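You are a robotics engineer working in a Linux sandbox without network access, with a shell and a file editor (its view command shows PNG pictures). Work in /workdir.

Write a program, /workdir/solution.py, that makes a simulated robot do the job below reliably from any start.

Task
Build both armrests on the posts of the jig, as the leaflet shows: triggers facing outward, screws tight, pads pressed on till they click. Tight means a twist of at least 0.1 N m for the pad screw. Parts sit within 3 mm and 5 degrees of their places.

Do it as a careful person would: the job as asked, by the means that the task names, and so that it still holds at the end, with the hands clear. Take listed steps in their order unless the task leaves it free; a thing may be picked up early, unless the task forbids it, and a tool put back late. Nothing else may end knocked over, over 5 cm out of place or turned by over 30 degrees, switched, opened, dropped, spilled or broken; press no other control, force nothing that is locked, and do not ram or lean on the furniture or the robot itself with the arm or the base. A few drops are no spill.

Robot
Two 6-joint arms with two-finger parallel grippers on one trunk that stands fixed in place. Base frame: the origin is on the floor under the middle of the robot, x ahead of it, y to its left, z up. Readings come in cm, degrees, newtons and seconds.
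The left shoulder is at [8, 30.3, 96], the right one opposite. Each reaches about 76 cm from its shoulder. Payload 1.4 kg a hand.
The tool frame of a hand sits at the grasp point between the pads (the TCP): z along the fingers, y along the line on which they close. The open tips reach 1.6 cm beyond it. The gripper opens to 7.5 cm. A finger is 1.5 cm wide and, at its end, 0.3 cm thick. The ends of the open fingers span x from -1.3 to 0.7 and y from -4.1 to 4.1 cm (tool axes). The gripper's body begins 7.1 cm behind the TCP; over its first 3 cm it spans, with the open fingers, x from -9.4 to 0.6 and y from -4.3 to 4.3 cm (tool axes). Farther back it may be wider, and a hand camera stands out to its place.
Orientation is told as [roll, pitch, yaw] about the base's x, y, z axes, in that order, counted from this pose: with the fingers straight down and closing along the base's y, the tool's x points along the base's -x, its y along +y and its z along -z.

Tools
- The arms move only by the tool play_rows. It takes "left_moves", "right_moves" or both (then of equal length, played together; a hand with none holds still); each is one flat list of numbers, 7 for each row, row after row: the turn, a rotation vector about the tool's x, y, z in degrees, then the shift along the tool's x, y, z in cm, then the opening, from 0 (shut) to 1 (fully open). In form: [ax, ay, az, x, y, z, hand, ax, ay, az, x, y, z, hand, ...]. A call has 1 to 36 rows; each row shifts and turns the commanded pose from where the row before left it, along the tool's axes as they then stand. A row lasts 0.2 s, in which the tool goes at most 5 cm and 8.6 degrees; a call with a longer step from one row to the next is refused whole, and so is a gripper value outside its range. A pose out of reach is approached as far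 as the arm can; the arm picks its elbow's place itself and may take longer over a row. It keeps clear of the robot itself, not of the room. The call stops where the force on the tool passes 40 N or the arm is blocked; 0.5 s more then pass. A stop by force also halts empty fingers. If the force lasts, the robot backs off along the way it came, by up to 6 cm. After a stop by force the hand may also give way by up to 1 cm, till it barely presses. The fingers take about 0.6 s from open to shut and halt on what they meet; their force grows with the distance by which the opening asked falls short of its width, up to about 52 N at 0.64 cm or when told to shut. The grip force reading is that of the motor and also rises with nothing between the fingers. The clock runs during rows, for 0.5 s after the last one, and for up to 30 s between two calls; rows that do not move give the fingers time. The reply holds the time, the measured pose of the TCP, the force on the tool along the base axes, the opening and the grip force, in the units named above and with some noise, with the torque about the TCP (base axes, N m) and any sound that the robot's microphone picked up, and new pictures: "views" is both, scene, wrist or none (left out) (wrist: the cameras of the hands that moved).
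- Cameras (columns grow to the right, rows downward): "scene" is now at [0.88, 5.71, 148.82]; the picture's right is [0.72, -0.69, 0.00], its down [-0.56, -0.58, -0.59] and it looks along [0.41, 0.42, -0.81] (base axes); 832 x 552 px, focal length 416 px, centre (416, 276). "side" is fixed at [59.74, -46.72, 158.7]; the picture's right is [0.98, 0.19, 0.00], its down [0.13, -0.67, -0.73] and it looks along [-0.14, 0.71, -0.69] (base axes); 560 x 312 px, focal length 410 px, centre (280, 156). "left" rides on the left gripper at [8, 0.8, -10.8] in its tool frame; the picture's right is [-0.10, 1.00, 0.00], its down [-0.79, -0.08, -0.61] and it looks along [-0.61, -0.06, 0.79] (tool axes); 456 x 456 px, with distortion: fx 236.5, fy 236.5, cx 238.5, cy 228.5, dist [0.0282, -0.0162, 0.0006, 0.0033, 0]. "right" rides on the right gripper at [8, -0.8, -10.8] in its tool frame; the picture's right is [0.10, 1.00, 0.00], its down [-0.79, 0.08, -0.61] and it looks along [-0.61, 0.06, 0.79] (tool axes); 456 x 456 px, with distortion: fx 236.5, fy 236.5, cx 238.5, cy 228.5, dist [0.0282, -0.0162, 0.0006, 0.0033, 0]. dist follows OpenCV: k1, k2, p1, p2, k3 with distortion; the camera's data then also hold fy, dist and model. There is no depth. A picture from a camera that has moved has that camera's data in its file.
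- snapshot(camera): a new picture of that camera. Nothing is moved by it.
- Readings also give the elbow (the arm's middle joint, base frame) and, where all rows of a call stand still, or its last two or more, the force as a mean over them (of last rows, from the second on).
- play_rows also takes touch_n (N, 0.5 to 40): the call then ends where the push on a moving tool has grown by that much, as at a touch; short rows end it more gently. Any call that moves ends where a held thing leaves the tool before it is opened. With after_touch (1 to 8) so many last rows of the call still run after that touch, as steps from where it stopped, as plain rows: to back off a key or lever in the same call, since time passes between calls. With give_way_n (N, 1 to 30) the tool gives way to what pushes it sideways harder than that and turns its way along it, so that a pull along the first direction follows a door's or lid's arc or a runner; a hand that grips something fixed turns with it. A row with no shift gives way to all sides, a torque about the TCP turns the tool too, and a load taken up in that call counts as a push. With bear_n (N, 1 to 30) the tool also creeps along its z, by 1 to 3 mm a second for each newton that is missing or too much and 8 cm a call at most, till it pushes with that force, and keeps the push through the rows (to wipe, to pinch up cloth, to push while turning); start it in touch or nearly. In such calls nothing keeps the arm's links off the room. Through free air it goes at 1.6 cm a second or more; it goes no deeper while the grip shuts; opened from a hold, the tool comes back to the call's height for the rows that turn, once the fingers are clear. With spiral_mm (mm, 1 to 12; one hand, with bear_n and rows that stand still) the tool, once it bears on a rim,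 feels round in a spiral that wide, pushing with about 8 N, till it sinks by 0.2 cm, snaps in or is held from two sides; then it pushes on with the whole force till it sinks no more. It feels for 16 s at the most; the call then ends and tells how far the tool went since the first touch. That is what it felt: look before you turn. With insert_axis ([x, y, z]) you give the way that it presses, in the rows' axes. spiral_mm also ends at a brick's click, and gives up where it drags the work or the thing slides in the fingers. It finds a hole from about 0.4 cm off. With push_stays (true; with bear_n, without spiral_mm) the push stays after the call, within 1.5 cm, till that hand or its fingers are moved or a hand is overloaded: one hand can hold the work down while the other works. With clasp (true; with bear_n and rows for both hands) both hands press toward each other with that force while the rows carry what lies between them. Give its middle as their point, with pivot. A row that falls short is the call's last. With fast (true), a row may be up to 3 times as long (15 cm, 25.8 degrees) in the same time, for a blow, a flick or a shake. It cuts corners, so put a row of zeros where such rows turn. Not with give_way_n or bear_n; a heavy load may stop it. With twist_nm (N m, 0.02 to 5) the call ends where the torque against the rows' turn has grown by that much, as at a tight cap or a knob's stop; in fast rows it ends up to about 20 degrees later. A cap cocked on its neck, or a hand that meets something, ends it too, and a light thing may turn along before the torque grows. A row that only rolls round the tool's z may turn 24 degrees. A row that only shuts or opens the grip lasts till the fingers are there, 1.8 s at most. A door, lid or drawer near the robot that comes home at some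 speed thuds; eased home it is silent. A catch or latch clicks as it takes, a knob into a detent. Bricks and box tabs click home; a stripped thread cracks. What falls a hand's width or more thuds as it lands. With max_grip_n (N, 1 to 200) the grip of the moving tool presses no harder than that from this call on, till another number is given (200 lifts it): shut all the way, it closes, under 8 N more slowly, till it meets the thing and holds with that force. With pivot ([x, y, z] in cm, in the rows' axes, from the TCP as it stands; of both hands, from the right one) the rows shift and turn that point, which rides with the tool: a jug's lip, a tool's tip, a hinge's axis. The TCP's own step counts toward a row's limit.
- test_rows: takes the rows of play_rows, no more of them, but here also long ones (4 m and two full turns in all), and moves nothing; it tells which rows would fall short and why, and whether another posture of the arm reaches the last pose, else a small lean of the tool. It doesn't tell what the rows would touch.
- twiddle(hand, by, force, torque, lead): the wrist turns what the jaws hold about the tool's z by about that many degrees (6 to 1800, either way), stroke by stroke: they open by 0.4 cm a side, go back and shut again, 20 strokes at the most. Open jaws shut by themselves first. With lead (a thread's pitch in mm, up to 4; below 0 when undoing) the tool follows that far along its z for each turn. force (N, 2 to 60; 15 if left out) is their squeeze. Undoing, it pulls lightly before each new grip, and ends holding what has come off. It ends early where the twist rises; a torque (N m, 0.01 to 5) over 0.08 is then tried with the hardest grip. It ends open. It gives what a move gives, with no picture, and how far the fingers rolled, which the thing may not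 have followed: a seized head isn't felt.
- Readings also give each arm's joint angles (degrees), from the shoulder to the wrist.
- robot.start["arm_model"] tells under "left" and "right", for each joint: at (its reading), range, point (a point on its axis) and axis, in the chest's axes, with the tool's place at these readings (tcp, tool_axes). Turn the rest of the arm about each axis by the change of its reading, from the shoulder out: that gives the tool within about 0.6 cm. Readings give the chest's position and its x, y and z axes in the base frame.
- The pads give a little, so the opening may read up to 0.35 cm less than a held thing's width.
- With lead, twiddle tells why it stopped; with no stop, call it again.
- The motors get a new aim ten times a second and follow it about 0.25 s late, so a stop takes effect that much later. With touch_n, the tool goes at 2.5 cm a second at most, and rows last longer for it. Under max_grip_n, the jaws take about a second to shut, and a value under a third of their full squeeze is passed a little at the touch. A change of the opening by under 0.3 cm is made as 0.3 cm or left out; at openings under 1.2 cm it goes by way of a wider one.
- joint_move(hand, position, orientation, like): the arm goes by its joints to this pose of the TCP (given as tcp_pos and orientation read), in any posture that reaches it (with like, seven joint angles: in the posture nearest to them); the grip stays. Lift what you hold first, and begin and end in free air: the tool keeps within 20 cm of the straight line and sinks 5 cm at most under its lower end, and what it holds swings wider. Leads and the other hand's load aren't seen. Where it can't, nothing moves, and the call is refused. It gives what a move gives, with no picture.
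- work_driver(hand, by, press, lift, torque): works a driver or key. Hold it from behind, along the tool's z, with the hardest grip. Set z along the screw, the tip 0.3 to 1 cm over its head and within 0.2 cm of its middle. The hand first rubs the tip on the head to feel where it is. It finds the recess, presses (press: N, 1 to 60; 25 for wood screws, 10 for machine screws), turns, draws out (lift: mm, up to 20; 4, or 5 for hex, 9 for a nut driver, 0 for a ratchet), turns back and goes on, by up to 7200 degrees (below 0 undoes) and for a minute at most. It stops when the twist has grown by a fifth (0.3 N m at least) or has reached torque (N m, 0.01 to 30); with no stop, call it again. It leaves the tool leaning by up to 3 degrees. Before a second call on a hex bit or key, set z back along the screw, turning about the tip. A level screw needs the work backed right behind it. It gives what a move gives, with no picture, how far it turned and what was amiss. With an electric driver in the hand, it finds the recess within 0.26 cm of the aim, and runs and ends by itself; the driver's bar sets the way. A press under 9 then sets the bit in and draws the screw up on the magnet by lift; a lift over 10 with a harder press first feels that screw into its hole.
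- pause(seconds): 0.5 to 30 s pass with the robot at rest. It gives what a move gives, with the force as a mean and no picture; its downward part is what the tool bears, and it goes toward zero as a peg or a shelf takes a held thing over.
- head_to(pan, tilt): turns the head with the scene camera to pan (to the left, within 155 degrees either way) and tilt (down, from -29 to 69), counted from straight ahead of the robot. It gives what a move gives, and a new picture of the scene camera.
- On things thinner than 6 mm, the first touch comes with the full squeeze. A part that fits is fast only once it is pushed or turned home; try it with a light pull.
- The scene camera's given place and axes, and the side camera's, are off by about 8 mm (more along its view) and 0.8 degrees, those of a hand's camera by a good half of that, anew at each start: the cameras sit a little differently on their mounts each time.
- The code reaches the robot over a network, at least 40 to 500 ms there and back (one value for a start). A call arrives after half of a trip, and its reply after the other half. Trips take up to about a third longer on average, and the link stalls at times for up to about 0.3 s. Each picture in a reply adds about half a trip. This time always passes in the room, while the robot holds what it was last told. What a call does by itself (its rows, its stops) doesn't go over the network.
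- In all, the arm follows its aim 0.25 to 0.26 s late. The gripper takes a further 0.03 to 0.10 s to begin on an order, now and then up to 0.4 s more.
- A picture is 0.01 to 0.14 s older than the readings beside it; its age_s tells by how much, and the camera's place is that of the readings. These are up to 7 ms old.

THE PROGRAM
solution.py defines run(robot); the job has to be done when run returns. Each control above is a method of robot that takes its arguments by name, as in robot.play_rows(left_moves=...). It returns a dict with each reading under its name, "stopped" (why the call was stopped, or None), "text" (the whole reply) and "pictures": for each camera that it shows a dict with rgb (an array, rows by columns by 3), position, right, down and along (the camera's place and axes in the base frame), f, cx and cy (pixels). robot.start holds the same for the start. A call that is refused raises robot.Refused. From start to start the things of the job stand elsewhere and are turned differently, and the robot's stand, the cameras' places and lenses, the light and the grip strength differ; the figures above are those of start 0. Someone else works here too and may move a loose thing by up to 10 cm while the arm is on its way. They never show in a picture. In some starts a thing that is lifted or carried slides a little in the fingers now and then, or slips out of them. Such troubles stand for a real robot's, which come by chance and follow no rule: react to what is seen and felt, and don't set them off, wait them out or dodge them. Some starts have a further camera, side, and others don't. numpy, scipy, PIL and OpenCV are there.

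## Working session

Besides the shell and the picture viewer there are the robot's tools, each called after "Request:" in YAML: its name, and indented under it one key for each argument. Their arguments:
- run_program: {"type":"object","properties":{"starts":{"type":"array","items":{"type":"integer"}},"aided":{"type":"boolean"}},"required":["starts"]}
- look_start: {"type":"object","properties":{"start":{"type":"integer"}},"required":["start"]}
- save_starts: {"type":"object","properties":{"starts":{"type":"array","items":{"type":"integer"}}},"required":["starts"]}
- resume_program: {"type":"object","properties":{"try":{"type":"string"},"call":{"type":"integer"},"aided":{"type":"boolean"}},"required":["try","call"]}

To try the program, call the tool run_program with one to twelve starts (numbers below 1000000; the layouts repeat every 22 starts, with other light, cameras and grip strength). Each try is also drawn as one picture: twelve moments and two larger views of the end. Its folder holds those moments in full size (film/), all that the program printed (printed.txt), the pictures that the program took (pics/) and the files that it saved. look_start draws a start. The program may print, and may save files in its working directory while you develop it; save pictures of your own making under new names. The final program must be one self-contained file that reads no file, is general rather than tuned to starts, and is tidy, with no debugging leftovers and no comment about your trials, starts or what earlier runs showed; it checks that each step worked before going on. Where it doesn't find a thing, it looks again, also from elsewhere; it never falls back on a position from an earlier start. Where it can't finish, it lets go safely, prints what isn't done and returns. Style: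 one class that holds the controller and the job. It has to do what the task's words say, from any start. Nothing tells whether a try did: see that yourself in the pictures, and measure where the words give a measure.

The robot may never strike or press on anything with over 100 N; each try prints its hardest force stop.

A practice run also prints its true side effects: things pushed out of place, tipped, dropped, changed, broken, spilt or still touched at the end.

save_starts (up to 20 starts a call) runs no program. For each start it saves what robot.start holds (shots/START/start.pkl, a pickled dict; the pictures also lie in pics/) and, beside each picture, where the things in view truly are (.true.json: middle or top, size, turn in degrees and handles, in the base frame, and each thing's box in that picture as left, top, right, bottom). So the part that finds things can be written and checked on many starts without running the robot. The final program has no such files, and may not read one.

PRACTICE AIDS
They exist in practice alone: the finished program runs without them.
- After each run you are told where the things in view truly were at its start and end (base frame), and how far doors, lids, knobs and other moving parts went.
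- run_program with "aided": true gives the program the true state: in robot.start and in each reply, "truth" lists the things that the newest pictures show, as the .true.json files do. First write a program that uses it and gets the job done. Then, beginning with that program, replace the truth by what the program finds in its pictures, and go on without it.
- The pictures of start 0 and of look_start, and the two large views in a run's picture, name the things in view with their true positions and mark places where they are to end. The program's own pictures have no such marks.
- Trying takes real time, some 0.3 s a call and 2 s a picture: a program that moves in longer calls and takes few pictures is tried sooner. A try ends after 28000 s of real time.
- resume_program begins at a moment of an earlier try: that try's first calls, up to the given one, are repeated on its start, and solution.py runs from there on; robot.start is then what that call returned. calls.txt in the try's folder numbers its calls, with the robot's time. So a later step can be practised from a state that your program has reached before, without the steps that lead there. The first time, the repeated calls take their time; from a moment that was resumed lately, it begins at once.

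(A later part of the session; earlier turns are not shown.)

```bash
cd /workdir && cat > t103.py <<'E'
from hk import *
from vis0 import tile
def data(kind):
    for f in sorted(glob.glob('dirs/*.pkl')):
        for o in pickle.load(open(f,'rb')):
            if o['kind']==kind:
                v=make_view(o['pic'],body('block',o['camera']),[body(k,p) for k,p in o['parts']]);yield o,v
def old(view,kind,option):
    if kind == 'column':
        gap, wall = ([[x, y, 8.4] for x in (1.35, 1.5, 1.65) for y in ys] for ys in (np.linspace(-0.5, 0.5, 5), (-2, -1.6, 1.6, 2)))
    else:
        gap, wall = disc(-1.35, 0, 1.45, 0.35), disc(-1.35, 0, 1.45, 0.9)
    return abs(brightness(view, option, gap) - np.median(brightness(view, option, wall))).mean()
def rect(v,pose,z,hx,hy,s=22):
    x,y=np.meshgrid(np.arange(-hx,hx,1/s),-np.arange(-hy,hy,1/s));P=np.c_[x.ravel(),y.ravel(),np.full(x.size,z)]
    uv=project(v,apply(pose,P)).reshape(*x.shape,2).astype(np.float32)
    im=cv2.remap(v.rgb,uv,None,cv2.INTER_CUBIC)[...,::-1];m=np.median(im)
    return np.clip(255*(np.clip(im,0,255)/(2.6*m))**.8,0,255).astype(np.uint8).copy()
if __name__=='__main__':
  for kind in('column','trigger'):
    R=[]
    for o,v in data(kind):
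        a,b=old(v,kind,o['pose']),old(v,kind,o['pose']@rot(Z,180));eye=apply(inv(o['pose']),o['camera'][:3,3])
        im=rect(v,o['pose'],8.4 if kind=='column' else 1.45,3.2,2.8);cv2.putText(im,'%s:%d'%(o['run'][-3:],o['n']),(0,10),0,.38,(0,255,255));cv2.putText(im,'%.2f %.2f|%d %d %d'%(a,b,*eye),(0,118),0,.36,(0,255,255))
        R.append((a-b,im))
    R.sort(key=first);print(kind,len(R),np.array([r[0] for r in R[:30]]),np.median([r[0] for r in R]))
    I=[r[1] for r in R[:32]]+[r[1] for r in R[32::len(R)//17]][:16]
    cv2.imwrite('v/%s.png'%kind,np.vstack([np.hstack(I[k:k+8]) for k in range(0,40,8)]))
E
python3 t103.py
```

```text
column 319 [-0.49 -0.3  -0.26 -0.04 -0.03  0.    0.01  0.05  0.06  0.06  0.06  0.07  0.07  0.1   0.1   0.11  0.11  0.11  0.11  0.11  0.12  0.12  0.13  0.13  0.14  0.14  0.14  0.15
  0.16  0.16] 0.43320146
trigger 268 [0.08 0.14 0.31 0.32 0.34 0.46 0.47 0.49 0.49 0.5  0.5  0.51 0.53 0.53 0.53 0.53 0.54 0.55 0.55 0.56 0.56 0.56 0.56 0.57 0.58 0.58 0.59 0.59 0.6  0.6 ] 0.90717447
```

View /workdir/v/column.png

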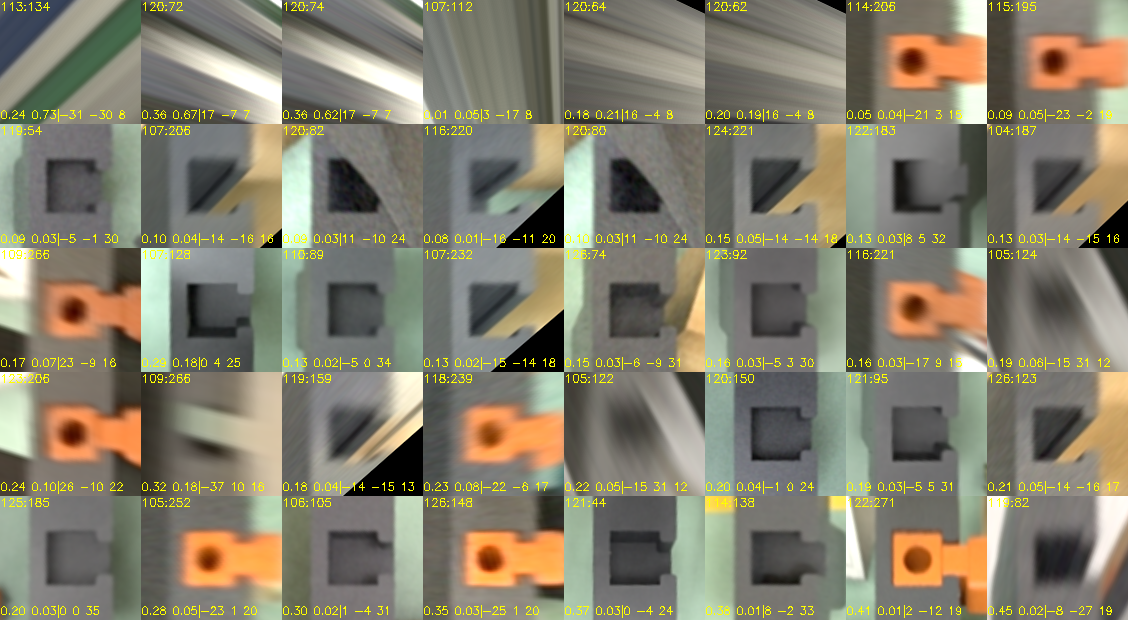

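```bash
cd /workdir && cat > t104.py <<'E'
from t103 import *
from sp import at
I=[]
for o,v in data('column'):
    if o['run'][-3:]=='117':
        a,b=old(v,'column',o['pose']),old(v,'column',o['pose']@rot(Z,180));eye=apply(inv(o['pose']),o['camera'][:3,3]);print(o['n'],o['mounted'],o['agree'],o['pose'][:3,3],round(o['share'],2),round(a,2),round(b,2),eye)
run='091_start117';L=readlog(run)
D=at(run,142,L);t=min([t for t in D.things if t.kind=='column'],key=lambda t:norm(t.pose[:2,3]-[47,12]));v=D.views(D.arms['left'])[0];v.hand.sigma=None
known=[x for x in D.things if not(x.loose and norm(x.pose[:2,3]-t.pose[:2,3])<13)]
for sc,p in detect(v,'column',known,top_of(t),13,4,RESTS['column']):
    q,sh=recognise(v,'column',p,known);print(sc,p[:3,3],yaw_of(p),q[:3,3],yaw_of(q),sh,old(v,'column',q),old(v,'column',q@rot(Z,180)),apply(inv(q),world(v.camera)[:3,3]))
    if sc>.3: I+=[overlay(v,[body('column',q)],box=around(v,apply(q,[0,0,8]),70),sc=4,gam=.5),cv2.resize(rect(v,q,8.4,3.2,3.2),(560,560))]
cv2.imwrite('v/b.png',np.hstack([cv2.resize(i,(560,560)) for i in I[:2]]))
E
python3 t104.py
```

```text
84 False True [47.01 11.6  74.03] 0.83 0.81 0.02 [  5.33 -11.25  25.43]
111 False True [ 50.44 -22.79  74.01] 0.84 0.29 0.03 [-3.31 -7.87 29.66]
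112 False True [ 50.54 -22.68  74.01] 0.92 0.62 0.03 [  1.09 -13.85  18.03]
142 False False [47.17 11.47 74.03] 0.94 0.47 0.02 [-0.02  3.11 33.05]
143 False False [47.18 11.52 74.01] 0.88 0.58 0.02 [ -1.  -16.1  14.3]
143 True True [ 57.27 -13.6   77.43] 0.8 0.37 0.1 [-29.62 -26.08  10.91]
170 True True [ 57.27 -13.77  77.41] 0.87 0.39 0.05 [-14.93 -16.41  14.29]
215 True True [ 57.28 -13.72  77.44] 0.88 0.43 0.02 [  2.27 -11.99  20.01]
216 True True [ 57.31 -13.78  77.47] 0.91 0.38 0.03 [-21.81  -5.04  21.17]
0.736382007598877 [47.22 11.64 74.  ] 76.0 [47.18 11.49 74.02] -105.03462435458161 0.9432624113475178 0.468554 0.017998027 [-0.07  3.15 33.07]
```

View /workdir/v/b.png

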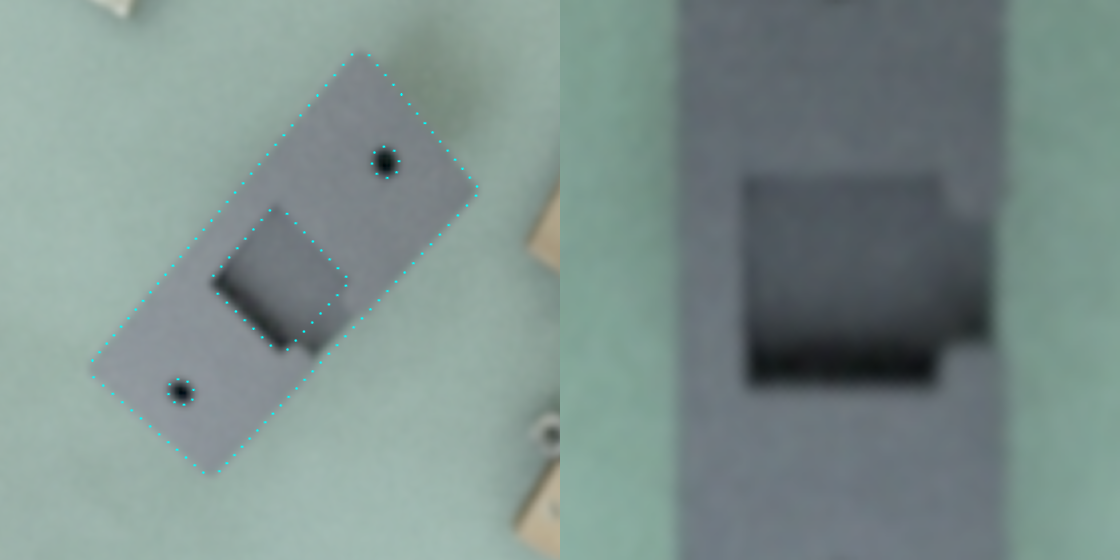

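```bash
cd /workdir && awk '$1>=83 && $1<=144' runs/091_start117/notes.txt | cut -c1-200 | grep -v "hover\|slid\|measured" ; cat > t105.py <<'E'
from hk import *
for f in sorted(glob.glob('runs/091_start117/state_0[01]*.pkl')):
    D=load(f);print(f[-8:-4],[(t.pose[:2,3].round(1),round(float(yaw_of(t.pose))),round(t.distance)) for t in D.things if t.kind=='column'])
E
python3 t105.py
```

```text
83 stock [52 -6.84] [('pad', 53, 37, 0.75), ('pad', 57, -44, 0.34), ('col', 47, 12, 0.59), ('col', 51, -23, 0.66), ('pla', 57, 21, 0.79), ('pla', 55, -32, 0.83), ('tri', 35, 3, 0.7), ('tri', 31, -31, 
84 stock [37 4.65] [('col', 47, 12, 0.4), ('tri', 35, 3, 0.78), ('scr', 30, 12, 0.62)]
86 stock [68 -49] []
88 stock [47 2.06] [('col', 47, 12, 0.33), ('spr', 47, 2, 0.74)]
89 stock [57 21] [('pla', 57, 20, 0.79), ('spr', 57, 12, 0.59)]
89 clutter 0.23 -1.60 True
91 stock [55 -32] [('pla', 56, -32, 0.77)]
91 clutter 0.05 -1.50 True
91   truth 
91 CHECKPOINT 0091 t=430 real=403
91 GATHER screw [70 -11] inf
92 stock [69 -11] [('scr', 70, -11, 0.67)]
92 MOVE screw [70 -11] right 10.32 None True [19 78 37 29 107 22] [58 62 69 10 98 11]
93 pre-grasp [0.92 0.88] [0.49 0.04 0.01] [0.07 -0.01 0.04 0.00 0.03 0.02]
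95   settle [0.19 -0.05 -0.99 -0.33 0.46 -0.17] [19 79 33 31 106 21]
96   settle [-0.05 -0.02 -0.06 -0.13 0.62 0.03] [19 79 35 29 106 21]
97 gripped [0.08 -0.04 0.00 0.13 0.61 -0.14] 0.31 31.60
98 SLOW right [69 -7.36 85] [51 19 85] [44 23 85] [42 22 85] [41 21 78]
100   settle [0.00 0.05 -0.30 -0.26 0.36 -0.45] [58 61 69 9.42 98 11]
101   settle [0.04 0.02 -0.02 -0.59 0.23 -0.12] [58 61 70 8.46 98 11]
102   probe 0.42 0.05 0 [0.09 -0.02] 1.29
103   probe 0.42 0.12 0 [0.36 0.08] 1.40
104   probe 0.42 0.09 0 [0.16 0.07] 1.40
105   probe 0.42 0.09 0 [-0.15 0.02] 1.40
106   probe 0.42 0.11 0 [-0.12 0.06] 1.40
107   probe 0.42 0.12 0 [-0.13 0.02] 1.40
108   probe 0.42 0.15 0 [-0.10 0.09] 1.40
110   truth 
110 CHECKPOINT 0110 t=492 real=463
111 stock [51 -23] [('col', 50, -23, 0.66)]
111 MOVE column [50 -23] right 0.40 (-1, 'column') False [7.75 26 112 19 90 1.21] [18 41 78 38 97 17]
112 pre-grasp [0.91] [0.12 0.11 0.00] [0.01 -0.01 0.01 -0.07 -0.15 0.03]
114   settle [0.26 -0.03 -0.13 -0.02 -0.84 0.34] [8.01 27 110 21 90 1.88]
115   settle [-0.11 -0.04 -0.02 0.06 0.27 -0.18] [8.01 27 111 19 90 1.31]
116   settle [0.06 -0.04 0.01 -0.01 -0.18 0.04] [8.01 27 111 19 90 1.56]
117 gripped [-0.06 -0.05 0.01 0.02 -0.17 -0.05] 3.74 50.10
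118 SLOW right [52 -15 100] [55 -14 92]
124   settle [-0.13 -0.05 -0.40 0.01 0.43 -0.31] [18 39 67 52 96 16]
125   settle [-0.07 -0.00 -0.04 -0.04 0.16 -0.00] [18 39 67 51 96 17]
126   settle [0.08 0.02 -0.05 -0.01 -0.09 -0.02] [18 39 67 51 96 17]
127   settle [-0.06 0.01 -0.09 -0.03 0.19 0.01] [18 39 67 51 96 17]
130   probe 0.80 0.95 0 [-0.18 0.07] 1.11
130 probed [-0.03 -0.04 5.52] [0.00 0.00]
136 down [0.00 -0.03 -0.07]
140 inspected [184 0.89 181 0.80] [-0.01 0.04 -0.04 -0.04 0.00 -0.26] [0.90]
140 INSERTED column 0.84 [0.04 -0.04]
140   truth col(55.6 -15.0 81.7 y-90 t0)
140 CHECKPOINT 0140 t=564 real=536
142 stock [47 12] [('col', 47, 12, 0.33)]
142 MOVE column [47 12] left 1.35 (1, 'column') False [29 20 130 -14 98 9.59] [39 46 76 21 115 30]
143 pre-grasp [0.89] [-0.01 -0.15 -0.00] [-0.01 0.01 -0.01 0.16 -0.09 -0.16]
0031 []
0048 [(array([ 50.5, -22.7]), -83, 89), (array([47.1, 11.6]), -105, 28), (array([ 61.4, -43.3]), 93, 26)]
0050 [(array([ 50.5, -22.7]), -83, 89), (array([47.1, 11.6]), -105, 28), (array([ 61.4, -43.3]), 93, 26)]
0063 [(array([ 50.5, -22.7]), -83, 89), (array([47.1, 11.6]), -105, 28), (array([ 61.4, -43.3]), 93, 26)]
0081 [(array([ 50.5, -22.7]), -83, 89), (array([47.1, 11.6]), -105, 28), (array([ 61.4, -43.3]), 93, 26)]
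0091 [(array([ 50.5, -22.7]), -83, 89), (array([47.2, 11.6]), 75, 27), (array([ 61.4, -43.3]), 93, 26)]
0110 [(array([ 50.5, -22.7]), -83, 89), (array([47.2, 11.6]), 75, 27), (array([ 61.4, -43.3]), 93, 26)]
0140 [(array([ 57.3, -13.8]), -89, 31), (array([47.2, 11.6]), 75, 27), (array([ 61.4, -43.3]), 93, 26)]
0171 [(array([ 57.3, -13.8]), -90, 31), (array([57.1,  0.2]), 91, 27), (array([ 61.4, -43.3]), 93, 26)]
0188 [(array([ 57.3, -13.8]), -89, 31), (array([57.1,  0.2]), 91, 27), (array([ 61.4, -43.3]), 93, 26)]
```

```bash
cd /workdir && cp -r src src_v14 && cat > /tmp/e.py <<'E'
from ed import *
between('b4_detect.py','def turned_right(','def in_view(','''def facing(view, kind, pose, others):
    """How much better than its half turn a pose puts a column's slot or a trigger's cup where the picture has it."""
    if kind not in ONE_SIDED:
        return 0
    (gap, wall), options = ONE_SIDED[kind], (pose, pose @ rot(Z, 180))
    ahead, behind = (abs(brightness(view, option, gap) - np.median(brightness(view, option, wall))).mean() for option in options)
    ray = apply(inv(pose), world(view.camera)[:3, 3]) - gap[0]
    plain = unit(ray)[2] > 0.3 and all(in_view(view, apply(option, gap), others, 0).all() for option in options)
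    return (ahead - behind) * (min(30 / norm(ray), 1) ** 2 if plain else 0.01)


def orient(view, thing, pose, others):
    """Give a thing a pose in which a view shows it, or the half turn of that: whichever all views so far speak for."""
    votes = 0.7 * thing.votes * np.sign(thing.pose[:3, 0] @ pose[:3, 0]) + facing(view, thing.kind, pose, others)
    thing.pose, thing.votes = pose @ rot(Z, 180 * (votes < 0)), abs(votes)


def recognise(view, kind, pose, known):
    """Fit a part's outline from a rough pose; returns the pose, and the share of the outline that lies on edges."""
    part = resting(kind, pose @ rot(Z, 180 * (facing(view, kind, pose, known) < 0)), turn=20 if kind == 'screw' else 6)
    seen, share = fit([(view, part)], known + [part], (3, 3, 2, 2) if kind in SHINY else (6, 5, 4, 3, 2, 2), 3)[0]
    return world(part), share * (seen > 10)


''')
sub('b4_detect.py','YELLOW = -0.5\n','''YELLOW = -0.5
# Parts that go in only one way round: spots on the gap that tells their side, and on the wall beside it.
ONE_SIDED = {
    'column': [[[x, y, 8.4] for x in (1.35, 1.5, 1.65) for y in ys] for ys in (np.linspace(-0.5, 0.5, 5), (-2, -1.6, 1.6, 2))],
    'trigger': [disc(-1.35, 0, 1.45, 0.35), disc(-1.35, 0, 1.45, 0.9)],
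}
''')
sub('b3_vision.py','loose=False, sure=False, tries=0)','loose=False, sure=False, tries=0, votes=0)')
sub('d_look.py','distance = norm(part.pose[:3, 3] - eye)\n','distance = norm(top_of(part) - eye)\n')
sub('d_look.py','''                    twin.pose, twin.distance, twin.score = part.pose, distance, part.score
''','''                    orient(view, twin, part.pose, known)
                    twin.distance, twin.score = distance, part.score
''')
sub('f_job.py','''            raise Trouble('the %s is no longer where it was' % kind)
        thing.pose = pose
''','''            raise Trouble('the %s is no longer where it was' % kind)
        orient(view, thing, pose, others)
        self.note('votes', float(thing.votes))
        if thing.pose[:3, 0] @ pose[:3, 0] < 0:
            raise Trouble('the %s lies the other way round' % kind)
''')
E
cat ed.py; python3 /tmp/e.py && grep -n "turned_right\|def recognise\|def in_view" src/*.py; cat > t106.py <<'E'
from t103 import *
for kind in('column','trigger'):
    R=np.array([facing(v,kind,o['pose'],[body(k,p) for k,p in o['others']]) for o,v in data(kind) if not o['mounted']]);print(kind,len(R),np.sort(R)[:40],np.median(R))
E
python3 t106.py
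```

```text
def sub(p,a,b):
    p='/workdir/src/'+p;s=open(p).read();assert a in s,(p,a);open(p,'w').write(s.replace(a,b))
def between(p,a,b,new):
    p='/workdir/src/'+p;s=open(p).read();i=s.index(a);j=s.index(b,i) if b else len(s);open(p,'w').write(s[:i]+new+s[j:])
src/b4_detect.py:137:def recognise(view, kind, pose, known):
src/b4_detect.py:144:def in_view(view, points, others, margin=0.5):
column 200 [-0.   -0.   -0.   -0.    0.    0.    0.    0.    0.    0.    0.    0.    0.    0.01  0.01  0.01  0.01  0.01  0.01  0.01  0.01  0.01  0.01  0.01  0.01  0.01  0.01  0.01
  0.01  0.01  0.01  0.01  0.01  0.01  0.01  0.01  0.06  0.1   0.11  0.11] 0.40038990311275613
trigger 268 [0.   0.   0.   0.   0.   0.01 0.01 0.01 0.01 0.01 0.01 0.01 0.01 0.02 0.02 0.34 0.35 0.37 0.4  0.46 0.47 0.49 0.49 0.49 0.5  0.5  0.5  0.51 0.52 0.53 0.53 0.53 0.54
 0.54 0.55 0.55 0.55 0.56 0.56 0.56] 0.8104646801948547
```

```bash
cd /workdir && cat src/c_motion.py
```

```text
class ArmrestBuilder:
    def __init__(self, robot):
        self.robot = robot
        self.random = np.random.default_rng(0)
        self.reply = robot.start
        self.things, self.sounds, self.posts, self.doubtful, self.vain_looks = [], [], [], [], []
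        self.driver, self.unsure, self.counted, self.setbacks = None, None, False, 0
        self.last_seen, self.mislaid = np.zeros(3), set()
        self.arms = {name: Record(name=name, side=side, nominal=Record(side=side, base=shift(6, 30 * side, 96)),
                                  base=shift(6, 30 * side, 96), offset=np.zeros(6), backlash=BACKLASH,
                                  slack=np.zeros(6), load=np.zeros(6), friction=np.ones(6), read=None, held=None, grip=None,
                                  opening=min(robot.start[name + '_opening'], FULL_OPENING))
                     for name, side in SIDES.items()}
        self.take_readings(robot.start)
        for arm in self.arms.values():
            arm.aim, arm.usual_base = arm.read.copy(), arm.base
            arm.lens = make_view(robot.start['pictures'][arm.name], None, [])
            arm.mount = arm.given_mount = inv(arm.read_pose) @ picture_pose(robot.start['pictures'][arm.name])

    # ------------------------------------------------------------ readings

    def call(self, control, **arguments):
        reply = getattr(self.robot, control)(**arguments)
        if 'left_tcp_pos' in reply:
            self.take_readings(reply)
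        self.sounds += [line for line in reply['text'].split('\n') if line.startswith('heard')]
        return reply

    def take_readings(self, reply):
        self.reply = reply
        for arm in self.arms.values():
            roll, pitch, yaw = reply[arm.name + '_orientation']
            arm.read_pose = shift(*reply[arm.name + '_tcp_pos']) @ rot(Z, yaw) @ rot(Y, pitch) @ rot(X, roll) @ FINGERS_DOWN
            coarse = np.delete(reply[arm.name + '_joint angles'], 2)
            weights = np.array([6, 6, 6, 1, 1, 1])
            misses = to_step(inv(forward(arm.nominal, coarse + NUDGES)) @ arm.read_pose) * weights
            slope = (misses[0] - misses[1:]).T / NUDGES.max()
            read = coarse + np.linalg.solve(slope.T @ slope + np.eye(6), slope.T @ misses[0])
            if arm.read is not None:
                arm.slack = np.clip(arm.slack - (read - arm.read), -arm.backlash, arm.backlash)
            arm.read = read
            arm.width = reply[arm.name + '_opening']
            if arm.held:
                arm.held.pose = self.tool(arm) @ arm.grip

    def joints(self, arm):
        return arm.read + arm.offset + arm.slack

    def tool(self, arm):
        return forward(arm, self.joints(arm))

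    def other(self, arm):
        return self.arms['right' if arm.name == 'left' else 'left']

    # ------------------------------------------------------------ collisions

    def obstacles(self, ignore=(), sweep=0):
        """The boxes round all things. Drawn out downward by sweep, they also bar a way from so far above."""
        frames, halves = [], []
        for thing in self.things:
            if not any(thing is t for t in ignore):
                for box in np.reshape(getattr(thing, 'boxes', None) or BOXES[thing.kind], (-1, 3, 2)):
                    frames.append(inv(shift(z=-sweep / 2) @ thing.pose @ shift(*box.mean(1))))
                    halves.append((box[:, 1] - box[:, 0] + sweep * abs(thing.pose[2, :3])) / 2)
        return frames, halves

    def body(self, arm, q, opening):
        """Spheres on the hand, and spheres on the links of the arm."""
        poses = link_poses(arm, q)
        links = np.concatenate([place_beads(pose, spheres) for pose, spheres in zip(poses, ARM)], -2)
        return place_beads(poses[3], hand_beads(opening)), links

    def clearance(self, arm, q, opening=None, ignore=(), table=True, load=True, partner=True, spare=0, sweep=0):
        """Gap between the arm at joint angles q (..., 6) and everything else; spare is given up of the allowance round its bulky parts."""
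        opening = arm.width if opening is None else opening
        hand, links = self.body(arm, q, opening)
        if arm.held and load:
            hand = np.concatenate([hand, place_beads(forward(arm, q) @ arm.grip, box_beads(BOXES[arm.held.kind]))], -2)
        spheres = np.concatenate([hand, links], -2)
        spheres[..., 3] = np.maximum(spheres[..., 3] - spare, 0)
        gap = box_gap(spheres, *self.obstacles([arm.held, *ignore], sweep))
        bulky = spheres if table else spheres[..., 2 * len(FINGER):2 * len(FINGER) + len(PALM), :]
        gap = np.minimum(gap, (bulky[..., 2] - bulky[..., 3]).min(-1) - TABLE)
        commanded = place_beads(forward(arm.nominal, q - arm.offset), bulk(opening))
        gap = np.minimum(gap, box_gap(commanded, *TRUNK))
        if partner:
            gap = np.minimum(gap, self.apart(arm, q, self.joints(self.other(arm))))
        return gap

    def apart(self, arm, q, other_q):
        """Gap between the arm at joint angles q (..., 6) and the other arm at other_q."""
        ours, theirs = self.outline(arm, q)[..., None, :], self.outline(self.other(arm), other_q)
        return (norm(ours[..., :3] - theirs[:, :3]) - ours[..., 3] - theirs[:, 3]).min((-1, -2))

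    def outline(self, arm, q):
        """A few large spheres round a whole arm, to keep the two arms apart."""
        poses = link_poses(arm, q)
        hand = np.array([[0, 0, 0, 3], [-1.5, 0, -3.5, 4.5], [-2, 0, -7, 6], [-7, 0, -7, 6], [-4.4, 0, -13, 4.5],
                         [3, 0, -12, 2.5], [8.7, 0, -12, 3]])
        return np.concatenate([place_beads(pose, spheres) for pose, spheres in zip(poses, ARM + [hand])], -2)

    def headroom(self):
        """How high over the table the hands travel: above any loose part, wherever it may have been put."""
        return 4.0 if self.posts and not self.open_seats('column') else 9.7

    # ------------------------------------------------------------ moving

    def play(self, arm, aims, hold=0, **options):
        """Send commanded joint angles to the arm as rows; returns the last reply."""
        rows, last = [], arm.aim
        for aim in np.clip(aims, *(LIMITS + [-2.6, 2.6]).T):
            for count in itertools.count(1):
                poses = forward(arm.nominal, np.linspace(last, aim, count + 1))
                steps = to_step(inv(poses[:-1]) @ poses[1:])
                if norm(steps[:, :3]).max() < 4.8 and norm(steps[:, 3:]).max() < 8.4:
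                    break
            rows += [[*step[3:], *step[:3]] for step in steps]
            last = aim
        rows += [[0] * 6] * hold
        for first in range(0, len(rows), 36):
            moves = [float(v) for row in rows[first:first + 36] for v in (*row, arm.opening / FULL_OPENING)]
            extra = {k: v for k, v in options.items() if k != 'views' or first + 36 >= len(rows)}
            reply = self.call('play_rows', **{arm.name + '_moves': moves}, **extra)
            if reply['stopped'] or 'out of reach' in reply['text']:
                arm.aim, arm.load = arm.read.copy(), np.zeros(6)
                reply['stopped'] = reply['stopped'] or 'out of reach'
                if 'left the tool' in reply['stopped'] and arm.held:
                    self.lose(arm)
                return reply
        arm.aim = np.array(last)
        return reply

    def lose(self, arm):
        thing, arm.held = arm.held, None
        if thing is self.driver:
            thing.pose = self.holder.pose @ DRIVER_STOWED
        elif thing.seat:
            thing.pose, self.unsure = thing.seat.host.pose @ thing.seat.offset, (arm, thing)
        else:
            self.forget(thing)
        raise Trouble('the %s is not in the fingers' % thing.kind)

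    def lead(self, arm, q, push=None):
        """How far the command has to lie beyond the joints to bear what is held, and for a push: a point of the tool and its force."""
        torques = joint_torques(arm, q, *push) if push else np.zeros(6)
        if arm.held:
            part = PARTS[arm.held.kind]
            torques += joint_torques(arm, q, apply(arm.grip, part.middle), [0, 0, part.weight])
        return torques / STIFFNESS

    def bear(self, arm, q, point, force):
        """With the joints at q, push down at a point of the tool. The push lasts till the next move."""
        arm.load = self.lead(arm, q, (point, [0, 0, -force]))
        return self.play(arm, [q - arm.offset + arm.load])

    def lean(self, arm, goal, point, force, rows=5, stay=5):
        """Ease toward a tool pose against whatever is touched, with a force at a point of the tool and a slight tremor."""
        q = inverse(arm, goal)
        if joint_room(q) < -3:
            raise Trouble('a pose is out of reach')
        arm.load = self.lead(arm, q, (point, force))
        aims = np.linspace(arm.aim, q - arm.offset + arm.load, rows + 1)
        aims = [*aims[1:], *[aims[-1]] * stay]
        sizes = ([0.75] * len(aims) + TREMOR)[-len(aims):]
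        return self.play(arm, [aim + (-1) ** k * sizes[k] * WRIST for k, aim in enumerate(aims)])

    def drive(self, arm, path, learn=0.8, shake=True, push=None, widen=0.5, **options):
        """Move through true joint angles. The large joints are led by their friction; a slight tremor frees the wrist of its own."""
        aims, last, way, shaken = [], self.joints(arm), np.zeros(6), WRIST & shake
        rest = arm.read + np.clip(arm.aim - arm.load - arm.read, -0.5, 0.5)
        for q in path:
            moving = (abs(q - last) > 0.03) | shaken
            way, last = np.where(moving, np.copysign(1, q - last), way), np.where(moving, q, last)
            arm.load = self.lead(arm, last, push)
            friction = arm.friction * (FRICTION_PLAY + FRICTION_BY_REACH * norm((forward(arm, last) - arm.base)[:2, 3]))
            slack_aim = np.where(way == 0, rest, last - arm.offset + way * arm.backlash) + arm.load
            aims.append(slack_aim + way * friction * ~shaken)
        aims += [aims[-1]] * 2 + [slack_aim] * (len(TREMOR) - 3 if shake else 1)
        sizes = [0.75] * (len(aims) - len(TREMOR)) + TREMOR
        reply = self.play(arm, [aim + (-1) ** k * sizes[k] * shaken for k, aim in enumerate(aims)], **options)
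        if reply['stopped']:
            # The sag under the driver's weight can pass for a blocked arm.
            if not (arm.held is self.driver is not None and 'blocked;' in reply['stopped'] and abs(last - self.joints(arm)).max() < 8):
                raise Trouble('the %s arm was stopped: %s' % (arm.name, reply['stopped']))
            if self.play(arm, [slack_aim])['stopped']:
                learn = 0
        arm.last_move = Record(way=way, goal=last, friction=friction)
        self.learn(arm, learn, widen)

    def learn(self, arm, share=0.8, widen=0.5):
        """Make up for a share of the last move's miss from now on; widen is the part of it that is put down to friction."""
        move = arm.last_move
        short = share * move.way * (move.goal - self.joints(arm))
        wider = np.clip(arm.friction * (1 + widen * ~WRIST * short / move.friction), 0.7, 1.4) / arm.friction
        arm.friction = arm.friction * wider
        arm.aim = arm.aim - move.way * (short - (wider - 1) * move.friction)

    def line_joints(self, arm, goal, start=None, step=1.0):
        start = self.tool(arm) if start is None else start
        turn = to_step(inv(start) @ goal)
        count = int(1 + max(norm(turn[:3]) / step, norm(turn[3:]) / (3 * step)))
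        return inverse(arm, np.array([start @ from_step(turn * k / count) for k in range(1, count + 1)]))

    def line(self, arm, goal, step=1.0, **options):
        path = self.line_joints(arm, goal, step=step)
        if joint_room(path).min() < -3:
            raise Trouble('a straight move is out of reach')
        self.drive(arm, path, **options)

    def passage(self, arm, goal, margin):
        """A test of whether a straight move of the joints is free on a way to goal; near the way's ends it asks for less room."""
        start, opening, headroom = self.joints(arm), max(arm.opening, arm.width), self.headroom()
        ends = self.clearance(arm, np.array([start, goal]), opening)

        def free(a, b):
            q = np.linspace(a, b, int(2 + abs(b - a) @ SWEEP / 1.5))
            tools = forward(arm, np.vstack([q, start, goal]))
            heights, ways = altitude(tools), tools[:-2, None, :3, 3] - tools[-2:, :3, 3]
            floor = (heights[-2:] - 2.5 / margin + 0.3 * margin * norm(ways[..., :2])).min(1)
            need = (ends - 0.25 / margin + 0.1 * margin * norm(ways)).min(1)
            return (heights[:-2] >= np.minimum(floor, headroom)).all() and (self.clearance(arm, q, opening) >= np.minimum(need, margin)).all()

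        return free

    def route(self, arm, goal, attempts=150, margin=2.5):
        """Joint angles of a free way to goal, if need be from two trees that grow toward each other; None if none is found."""
        start, headroom, free = self.joints(arm), self.headroom(), self.passage(arm, goal, margin)

        def ladder(q):
            ways, tool = [[q]], forward(arm, q)
            rungs = [inverse(arm, shift(z=headroom + 1 - altitude(tool)) @ tool)] * int(altitude(tool) < headroom)
            for shoulder, elbow in ((q[1] - 6, q[2] - 2), (q[1] - 12, q[2] + 2), (q[1] - 22, q[2] + 10), PARKED[1:3]):
                rungs.append(np.clip([q[0], shoulder, elbow, q[1:4].sum() - shoulder - elbow - 3, *q[4:]], *LIMITS.T))
            for rung in rungs:
                if joint_room(rung) >= 0 and free(ways[-1][-1], rung):
                    ways.append(ways[-1] + [rung])
            return ways

        def shortened(way):
            k = 0
            while k < len(way) - 2:
                if free(way[k], way[k + 2]):
                    del way[k + 1]
                else:
                    k += 1
            return way[1:]

        if free(start, goal):
            return [goal]
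        trees = [ladder(start), ladder(goal)]
        for k in range(max(map(len, trees))):
            near, far = (tree[min(k, len(tree) - 1)] for tree in trees)
            if k and free(near[-1], far[-1]):
                return shortened(near + far[::-1])
        for attempt in range(attempts):
            near, far = trees[attempt % 2], trees[1 - attempt % 2]
            wish = start + (goal - start) * self.random.random() + self.random.normal([0, -10, 0, 0, 0, 0], [15, 20, 20, 25, 20, 30])
            branch = min(near, key=lambda way: norm(way[-1] - wish))
            node = branch[-1] + (wish - branch[-1]) * min(1, self.random.uniform(8, 45) / norm(wish - branch[-1]))
            if joint_room(node) > 0 and free(branch[-1], node):
                near.append(branch + [node])
                facing = min(far, key=lambda way: norm(way[-1] - node))
                if free(node, facing[-1]):
                    return shortened((near[-1] + facing[::-1])[::-1 if attempt % 2 else 1])
        return None

    def lowered(self, arm, way):
        """Bend a way so that it keeps the held part low over the middle of the table, where a slip does little harm."""
        def hazard(*corners):
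            q = np.concatenate([np.linspace(a, b, 8) for a, b in zip(corners, corners[1:])])
            x, _, z = np.moveaxis(apply(inv(self.jig.pose) @ forward(arm, q), FINGERTIPS), -1, 0)
            return ((z + 3 * np.maximum(abs(x + 12) - 18, 0))[1:] * (abs(np.diff(q, axis=0)) @ SWEEP)).sum(0)

        free, way = self.passage(arm, way[-1], 2.5), [self.joints(arm)] + way
        for _ in range(40):
            k = self.random.integers(len(way) - 1)
            part = way[k:k + self.random.integers(2, 4)]
            tools = forward(arm, part[0] + (part[-1] - part[0]) * self.random.uniform(0.1, 1, (60, 1)))
            moves = self.random.normal([0, 0, -2], [6, 6, 4], (60, 3))
            moves[:, 2] = np.maximum(moves[:, 2], self.headroom() + 0.7 - altitude(tools))
            corners = inverse(arm, shift(*moves.T) @ tools)
            corners = corners[joint_room(corners) > 2]
            gains = hazard(*part) - hazard(*np.broadcast_arrays(part[0], corners, part[-1])) - 10 * (4 - len(part))
            if (gains > 0).any():
                corner = corners[np.argmax(gains * self.random.random(len(gains)))]
                if free(part[0], corner) and free(corner, part[-1]):
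                    way[k + 1:k + len(part) - 1] = [corner]
        return way[1:]

    def travel(self, arm, goal, **options):
        """Go through free air to joint angles or to a tool pose; slowly where the way is narrow or a part is carried."""
        arm.base = arm.usual_base
        goal = inverse(arm, goal) if goal.ndim == 2 else goal
        if joint_room(goal) < -3:
            raise Trouble('a pose is out of reach')
        if not self.other(arm).held and self.apart(arm, goal, self.joints(self.other(arm))) < 3.5 - 2 * (not arm.held):
            self.park(self.other(arm))
        wide = self.route(arm, goal)
        way = wide or self.route(arm, goal, 150, 1.5) or self.route(arm, goal, 300, 0.6)
        if way is None:
            raise Trouble('no free way for the %s arm' % arm.name)
        if arm.held:
            way = self.lowered(arm, way)
        if arm.held or not wide:
            self.note('SLOW' if wide else 'NARROW', arm.name, *[apply(forward(arm, q), FINGERTIPS) for q in way])
            corners = [self.joints(arm)] + way
            way = [q for a, b in zip(corners, way) for q in np.linspace(a, b, int(2 + norm(b - a) / (5 if wide else 3)))[1:]]
        before = way[-2] if len(way) > 1 else self.joints(arm)
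        ease = goal + (before - goal) * min(1, 2 / (norm(before - goal) + 1e-6))
        self.drive(arm, way[:-1] + [ease, goal], learn=1, shake=False, widen=0, **options)

    def shoulder_arc(self, arm, point):
        """The way that a point of the tool goes for each degree of the shoulder joint."""
        spots = apply(forward(arm, self.joints(arm) + NUDGES[[0, 2]]), point)
        return (spots[1] - spots[0]) / NUDGES.max()

    def settle(self, arm, goal, point, low, high, tolerance=0.05, tries=10, turn=1.2):
        """Hold a point of the tool between two heights over its place at the goal pose, so that the shoulder joint alone lowers it there."""
        arc = self.shoulder_arc(arm, point)
        wanted = apply(goal, point) + (low + high) / 2 * arc / arc[2]
        tolerances = np.array([tolerance, tolerance, (high - low) / 2, 1.2, 1.2, turn])

        def error(q):
            pose = forward(arm, q)
            miss = wanted - apply(pose, point)
            lean = Rotation.from_matrix(goal[:3, :3] @ pose[:3, :3].T).as_rotvec(degrees=True)
            return np.r_[miss[:2] - miss[2] * arc[:2] / arc[2], miss[2], lean] / tolerances

        distances = [np.inf, np.inf]
        for _ in range(tries):
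            q = self.joints(arm)
            miss = error(q)
            self.note('  settle', miss * tolerances, q)
            if abs(miss).max() < 1:
                return True
            distances.append(norm((miss * tolerances)[:3]))
            if min(distances[-3:]) > 1.1 and distances[-1] > 0.75 * distances[-3]:
                raise Trouble('the %s hand is held up' % arm.name)
            slope = np.array([miss - error(q + nudge) for nudge in NUDGES[1:]]).T / NUDGES.max()
            for large in ([], [0], [2], [0, 2], [1], [0, 1], [1, 2], [0, 1, 2]):
                used, change = large + [3, 4, 5], np.zeros(6)
                change[used] = np.linalg.solve(slope[:, used].T @ slope[:, used] + 0.05 * np.eye(len(used)), slope[:, used].T @ miss)
                if abs(miss - slope @ change).max() < (0.5 if large else 0.9):
                    break
            self.drive(arm, [q + change])
        return abs(error(self.joints(arm))).max() < 1

    def dip(self, arm, point, depth):
        """Lower a point of the tool with the shoulder joint alone; returns how far it went."""
        before, turn = apply(self.tool(arm), point)[2], -depth / self.shoulder_arc(arm, point)[2]
        self.drive(arm, self.joints(arm) + np.outer([0.33, 0.67, 1], [0, turn, 0, 0, 0, 0]), learn=0, shake=False)
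        return before - apply(self.tool(arm), point)[2]

    def probe(self, arm, point, depth, clear):
        """Lower a point of the tool by depth, or till it rests on something and the wrist yields. The first part of the way is clear."""
        sunk, extra, stalls, wrist = 0, 0, 0, arm.read[3:5]
        for _ in range(7):
            way = self.dip(arm, point, depth - sunk + extra)
            sunk, stalls = sunk + way, stalls + (way < 0.06)
            yielded = abs(arm.read[3:5] - wrist).max()
            self.note('  probe', depth, sunk, extra, arm.read[3:5] - wrist, arm.friction[1])
            if yielded > (0.22 if sunk > clear else 0.5):
                return
            if extra == 0 and not clear < sunk < depth:
                self.learn(arm, 0.8 * (stalls < 3))
            else:
                extra += 0.2
            if sunk > depth - 0.1 or extra > 0.9:
                return

    def scrub(self, arm, point, centre, radius):
        """Rub a point of the tool lightly round a place, with the shoulder and the wrist alone, so that it drops into any hole there."""
        q, used, count = self.joints(arm), [1, 3, 4], np.arange(25)
        places = apply(forward(arm, q + NUDGES), point)
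        spiral = radius * np.minimum(count / 16, 6 - count / 4) * np.exp(0.25j * np.pi * count)
        spots = np.c_[centre[0] + spiral.real, centre[1] + spiral.imag, np.full(len(count), places[0, 2] - 0.1)]
        path = np.tile(q, (len(count), 1))
        path[:, used] += np.linalg.solve((places[1:] - places[0])[used].T / NUDGES.max(), (spots - places[0]).T).T
        self.drive(arm, path, learn=0, shake=False, push=(point, [0, 0, -1.2]))

    def sweep(self, arm, tool, point, way):
        """From a tool pose, take a point of the tool along a way over the table, lower whenever it rides up, and lift it off."""
        sink = 1.1
        for share in np.linspace(0, 1, int(2 + norm(way) / 1.2)):
            self.line(arm, shift(*share * way - [0, 0, sink]) @ tool, step=0.4, learn=0)
            sink = np.clip(sink + 0.8 * apply(self.tool(arm) - tool, point)[2], sink, 2.5)
            self.note('swept', apply(self.tool(arm), point), apply(self.tool(arm) - tool, point)[2], sink)
        self.line(arm, shift(*way - 0.5 * unit(way) + [0, 0, 3.5]) @ tool, learn=0)

    def relax(self, arm):
        """Shake the wrist about where it stands, so that it no longer strains against what the hand touches."""
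        arm.load = np.zeros(6)
        self.play(arm, [arm.read + (-1) ** k * size * np.array([0, 0, 0, 1.2, 1.2, 0]) for k, size in enumerate([1, 1] + TREMOR)])

    def hoist(self, arm, point, height):
        for _ in range(5):
            if height > 0.12:
                height += self.dip(arm, point, -height)
                self.learn(arm)

    def jaws(self, arm, opening, force=200, **options):
        """Open or shut the fingers with the joints at rest."""
        arm.opening = float(np.clip(opening, 0, FULL_OPENING))
        return self.play(arm, [arm.aim], hold=2, max_grip_n=force, **options)
```

```bash
cd /workdir && grep -n "TROUBLE\|MOVE column\|RAKE\|GATHER" runs/091_start120/notes.txt | cut -c1-200; awk '$1>=55 && $1<=84' runs/091_start120/notes.txt | cut -c1-220 | head -70
```

```text
24:40 GATHER screw [50 -13] 7.45
38:56 GATHER screw [71 8.61] 5.60
42:65 TROUBLE a straight move is out of reach
48:67 GATHER screw [71 8.41] 5.71
52:75 TROUBLE a straight move is out of reach
58:78 GATHER screw [71 8.13] 5.89
62:86 TROUBLE a straight move is out of reach
68:89 GATHER screw [71 8.25] 5.17
83:108 MOVE column [45 15] left 4.52 None True [19 47 74 54 91 16] [17 28 106 42 93 47]
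98:126 MOVE column [68 -0.57] right 5.77 (1, 'column') False [20 73 36 27 66 -22] [41 52 68 20 119 31]
108:138 TROUBLE a straight move is out of reach
118:149 MOVE column [37 17] left 4.56 None True [9.49 46 84 66 77 38] [9.53 47 83 66 77 38]
130:163 MOVE column [45 -27] right 4.80 None True [4.63 48 76 57 89 3.22] [50 35 96 48 89 -100]
148:184 MOVE column [37 17] right 4.56 (-1, 'column') False [61 50 73 29 105 28] [25 43 77 30 102 22]
187:228 MOVE column [37 -3.17] right 4.43 None False [30 53 73 67 69 57] [63 42 93 59 109 -55]
204:248 MOVE column [30 -3.01] left 1.08 (1, 'column') False [53 14 136 -9.97 84 -6.20] [32 44 78 23 110 27]
56   truth 
56 CHECKPOINT 0056 t=238 real=203
56 GATHER screw [71 8.61] 5.60
61 stock [71 9.00] [('scr', 71, 9, 0.62)]
61 MOVE screw [71 8.61] left 8.06 None True [19 81 31 23 92 3.06] [38 29 140 -34 85 -4.55]
64 pre-grasp [0.88 0.87] [0.52 -0.20 0.01] [0.06 0.00 0.02 -0.01 0.03 0.04]
65 TROUBLE a straight move is out of reach
65   truth 
65 CHECKPOINT 0065 t=272 real=233
67 stock [53 -2.79] [('pad', 59, 39, 0.76), ('pad', 50, -39, 0.62), ('col', 45, 15, 0.45), ('col', 68, -1, 0.57), ('pla', 65, 22, 0.75), ('pla', 55, -20, 0.68), ('tri', 26, 11, 0.78), ('tri', 37, -31, 0.62), ('scr', 30, 
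67   truth 
67 CHECKPOINT 0067 t=281 real=244
67 GATHER screw [71 8.41] 5.71
71 stock [71 8.80] [('col', 68, -1, 0.46), ('scr', 71, 8, 0.66)]
71 MOVE screw [71 8.38] left 8.61 None True [17 83 28 25 83 -6.20] [34 29 138 -29 71 -19]
74 pre-grasp [0.81 0.77] [0.51 -0.25 0.01] [0.11 -0.00 0.06 -0.01 0.03 0.01]
75 TROUBLE a straight move is out of reach
75   truth 
75 CHECKPOINT 0075 t=313 real=280
78 stock [53 -2.79] [('pad', 59, 39, 0.76), ('pad', 50, -39, 0.62), ('col', 45, 15, 0.45), ('col', 68, -1, 0.46), ('pla', 55, -20, 0.68), ('pla', 65, 22, 0.75), ('tri', 26, 11, 0.78), ('tri', 37, -31, 0.62), ('scr', 30, 
78   truth 
78 CHECKPOINT 0078 t=324 real=292
78 GATHER screw [71 8.13] 5.89
82 stock [71 8.52] [('col', 68, -1, 0.3), ('scr', 71, 8, 0.67)]
82 MOVE screw [71 8.47] left 8.33 None True [18 82 29 24 87 -2.48] [34 29 138 -29 71 -19]
```

```bash
cd /workdir && for r in 124 125 126; do echo == $r; grep -B7 -A3 "TROUBLE" runs/091_start$r/notes.txt | cut -c1-190 | grep -v "truth\|CHECKP"; done | head -150
```

```text
== 124
96 pre-grasp [0.91] [0.06 -0.10 -0.00] [-0.01 0.00 -0.02 -0.01 -0.13 0.01]
98   settle [0.10 0.17 -0.68 -0.03 0.08 0.01] [24 38 100 5.18 122 35]
99   settle [-0.04 0.06 0.26 -0.01 -0.45 0.17] [24 39 100 4.54 122 36]
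100   settle [-0.05 0.03 -0.01 0.35 -0.33 0.46] [24 39 99 5.37 122 36]
101 gripped [0.05 -0.00 -0.04 -0.64 -0.18 0.03] 3.75 50.70
102 SLOW right [53 -16 91] [48 3.94 105] [53 8.96 92]
103 !! stopped stopped in row 9 (right hand): the held thing left the tool; the commanded pose is now the measured one []
103 TROUBLE the column is not in the fingers
105 stock [50 1.93] [('pad', 40, -37, 0.7), ('pad', 55, 50, 0.66), ('pla', 54, -26, 0.81), ('pla', 57, 21, 0.41), ('tri', 41, 20, 0.45), ('tri', 43, -17, 0.73), ('scr', 42, 14, 0.52), ('scr'
--
112 stock [57 21] [('pla', 57, 22, 0.81)]
112 clutter 0.10 6.50 True
114 stock [54 -26] [('col', 63, -23, 0.54), ('pla', 54, -26, 0.79)]
114 clutter 0.16 1.30 True
115 stock [62 -19] [('col', 63, -23, 0.58)]
115 TROUBLE no hand gets at the column
117 stock [50 1.93] [('pad', 55, 50, 0.66), ('pad', 39, -37, 0.61), ('pla', 54, -26, 0.35), ('pla', 57, 22, 0.81), ('tri', 43, -17, 0.73), ('tri', 41, 20, 0.45), ('scr', 38, -12, 0.63), ('sc
--
463 pre-grasp [0.99] [0.18 0.04 0.00] [0.02 -0.00 0.01 -0.10 0.07 0.07]
465   settle [0.61 0.24 -0.56 0.45 -0.30 -0.28] [13 29 127 -6.61 97 11]
466   settle [-0.16 -0.01 0.10 0.03 0.43 -0.12] [13 31 127 -8.91 97 12]
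467   settle [0.05 -0.02 0.10 0.11 -0.71 -0.11] [13 31 126 -7.06 97 12]
468 gripped [-0.13 -0.01 -0.03 -0.03 -0.71 0.14] 3.94 40.00
469 SLOW right [50 -6.60 97] [53 -5.04 89]
470 !! stopped stopped in row 8 (right hand): the held thing left the tool; the commanded pose is now the measured one []
470 TROUBLE the plate is not in the fingers
472 stock [50 1.93] [('pad', 55, 50, 0.67), ('pad', 39, -37, 0.33), ('pla', 50, -17, 0.74), ('scr', 38, -12, 0.55), ('scr', 24, 2, 0.56), ('scr', 43, 14, 0.57), ('scr', 64, -40, 0.21), ('scr
== 125
90 stock [49 2.63] [('col', 54, 12, 0.33), ('scr', 49, 2, 0.68)]
90 MOVE screw [49 2.26] right 6.22 None True [41 60 65 35 105 38] [62 39 106 9.97 90 1.08]
93 pre-grasp [0.86 0.90] [0.17 -0.02 0.00] [0.01 -0.00 0.01 -0.01 -0.01 0.01]
95   settle [0.31 0.53 -0.67 0.28 -0.27 0.08] [40 59 65 36 105 36]
96   settle [-0.12 -0.04 0.03 -0.57 -0.01 -0.10] [40 60 65 35 105 36]
97   settle [0.01 0.07 0.04 -0.31 -0.34 -0.04] [40 60 65 35 105 37]
98 gripped [-0.03 0.08 -0.02 0.30 -0.33 -0.10] 0.00 39.70
99 TROUBLE the screw is not in the fingers
102 stock [52 -3.67] [('pad', 55, 39, 0.82), ('pad', 41, -41, 0.76), ('col', 45, -21, 0.63), ('col', 54, 12, 0.33), ('pla', 52, 23, 0.56), ('pla', 54, -30, 0.8), ('tri', 32, -27, 0.78), ('tr
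--
592   probe 0.44 0.27 0 [-0.03 0.04] 0.89
593   probe 0.44 0.31 0.20 [-0.13 0.02] 0.89
594   probe 0.44 0.37 0.40 [-0.04 -0.02] 0.89
597 stock [29 24] [('scr', 28, 24, 0.64)]
597 MOVE screw [28 24] left 3.66 (1, -3.6) False [-27 27 161 -5.87 57 88] [29 44 77 16 103 15]
598 TROUBLE the left arm was stopped: out of reach
605 stock [52 -3.67] [('pad', 55, 39, 0.82), ('pad', 41, -41, 0.64), ('scr', 29, -19, 0.51), ('scr', 36, -3, 0.47), ('scr', 28, 24, 0.64), ('scr', 28, -7, 0.62), ('scr', 66, -46, 0.16), ('sc
== 126
162   probe 0.50 0.23 0.20 [-0.03 -0.04] 1.33
163   probe 0.50 0.22 0.40 [0.27 -0.00] 1.33
166 stock [28 -2.21] [('tri', 28, -2, 0.88), ('spr', 33, 7, 0.69)]
166 MOVE trigger [28 -2.36] left 2.48 (1, 'trigger') False [52 30 122 4.75 73 -35] [19 44 72 37 98 16]
168 pre-grasp [0.29 0.22 0.31 0.22 0.26 0.28 0.15 0.25 0.32 0.16 0.34 0.29 0.19 0.26 0.13 0.30 0.22 0.17 0.34 0.18 0.25 0.28 0.13 0.35 0.20 0.19 0.27 0.12 0.33 0.21 0.17 0.37 0.16 0.21 0.29 
168 TROUBLE the trigger is no longer where it was
170 stock [51 5.54] [('pad', 59, 37, 0.7), ('pad', 61, -32, 0.55), ('pla', 38, 28, 0.77), ('pla', 56, -23, 0.59), ('tri', 28, -9, 0.71), ('scr', 58, -11, 0.63), ('scr', 32, -13, 0.52), ('scr
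--
711 measured [175 0.87 224 0.89 8.00 0.50 0.00 0.00] [-0.00 0.00 0.03 -0.05 0.04 -0.06] [0.15 -0.03 0.01 -0.01 0.07 0.08] [0.02 -0.01 -0.00 -0.03 0.05 -0.02] [0.83 0.98 0.00 0.86 0.93 1.00 0
711 bit [0.99 -1.40 1.94]
711   settle [-1.41 -0.83 -0.56 -2.92 3.30 -0.30] [38 48 56 5.02 88 0.62]
712   settle [-1.26 -0.78 -1.40 -2.70 3.48 -0.92] [38 48 55 6.83 87 0.13]
713 !! stopped stopped in row 8 (right hand): the arm was blocked; the commanded pose is now the measured one []
714 !! stopped stopped in row 2 (right hand): the arm was blocked; the commanded pose is now the measured one []
714   settle [1.22 0.75 1.79 1.34 -2.52 -1.26] [38 48 55 13 86 0.39]
714 TROUBLE the right hand is held up
715 !! stopped stopped in row 9 (right hand): the arm was blocked; the commanded pose is now the measured one []
```

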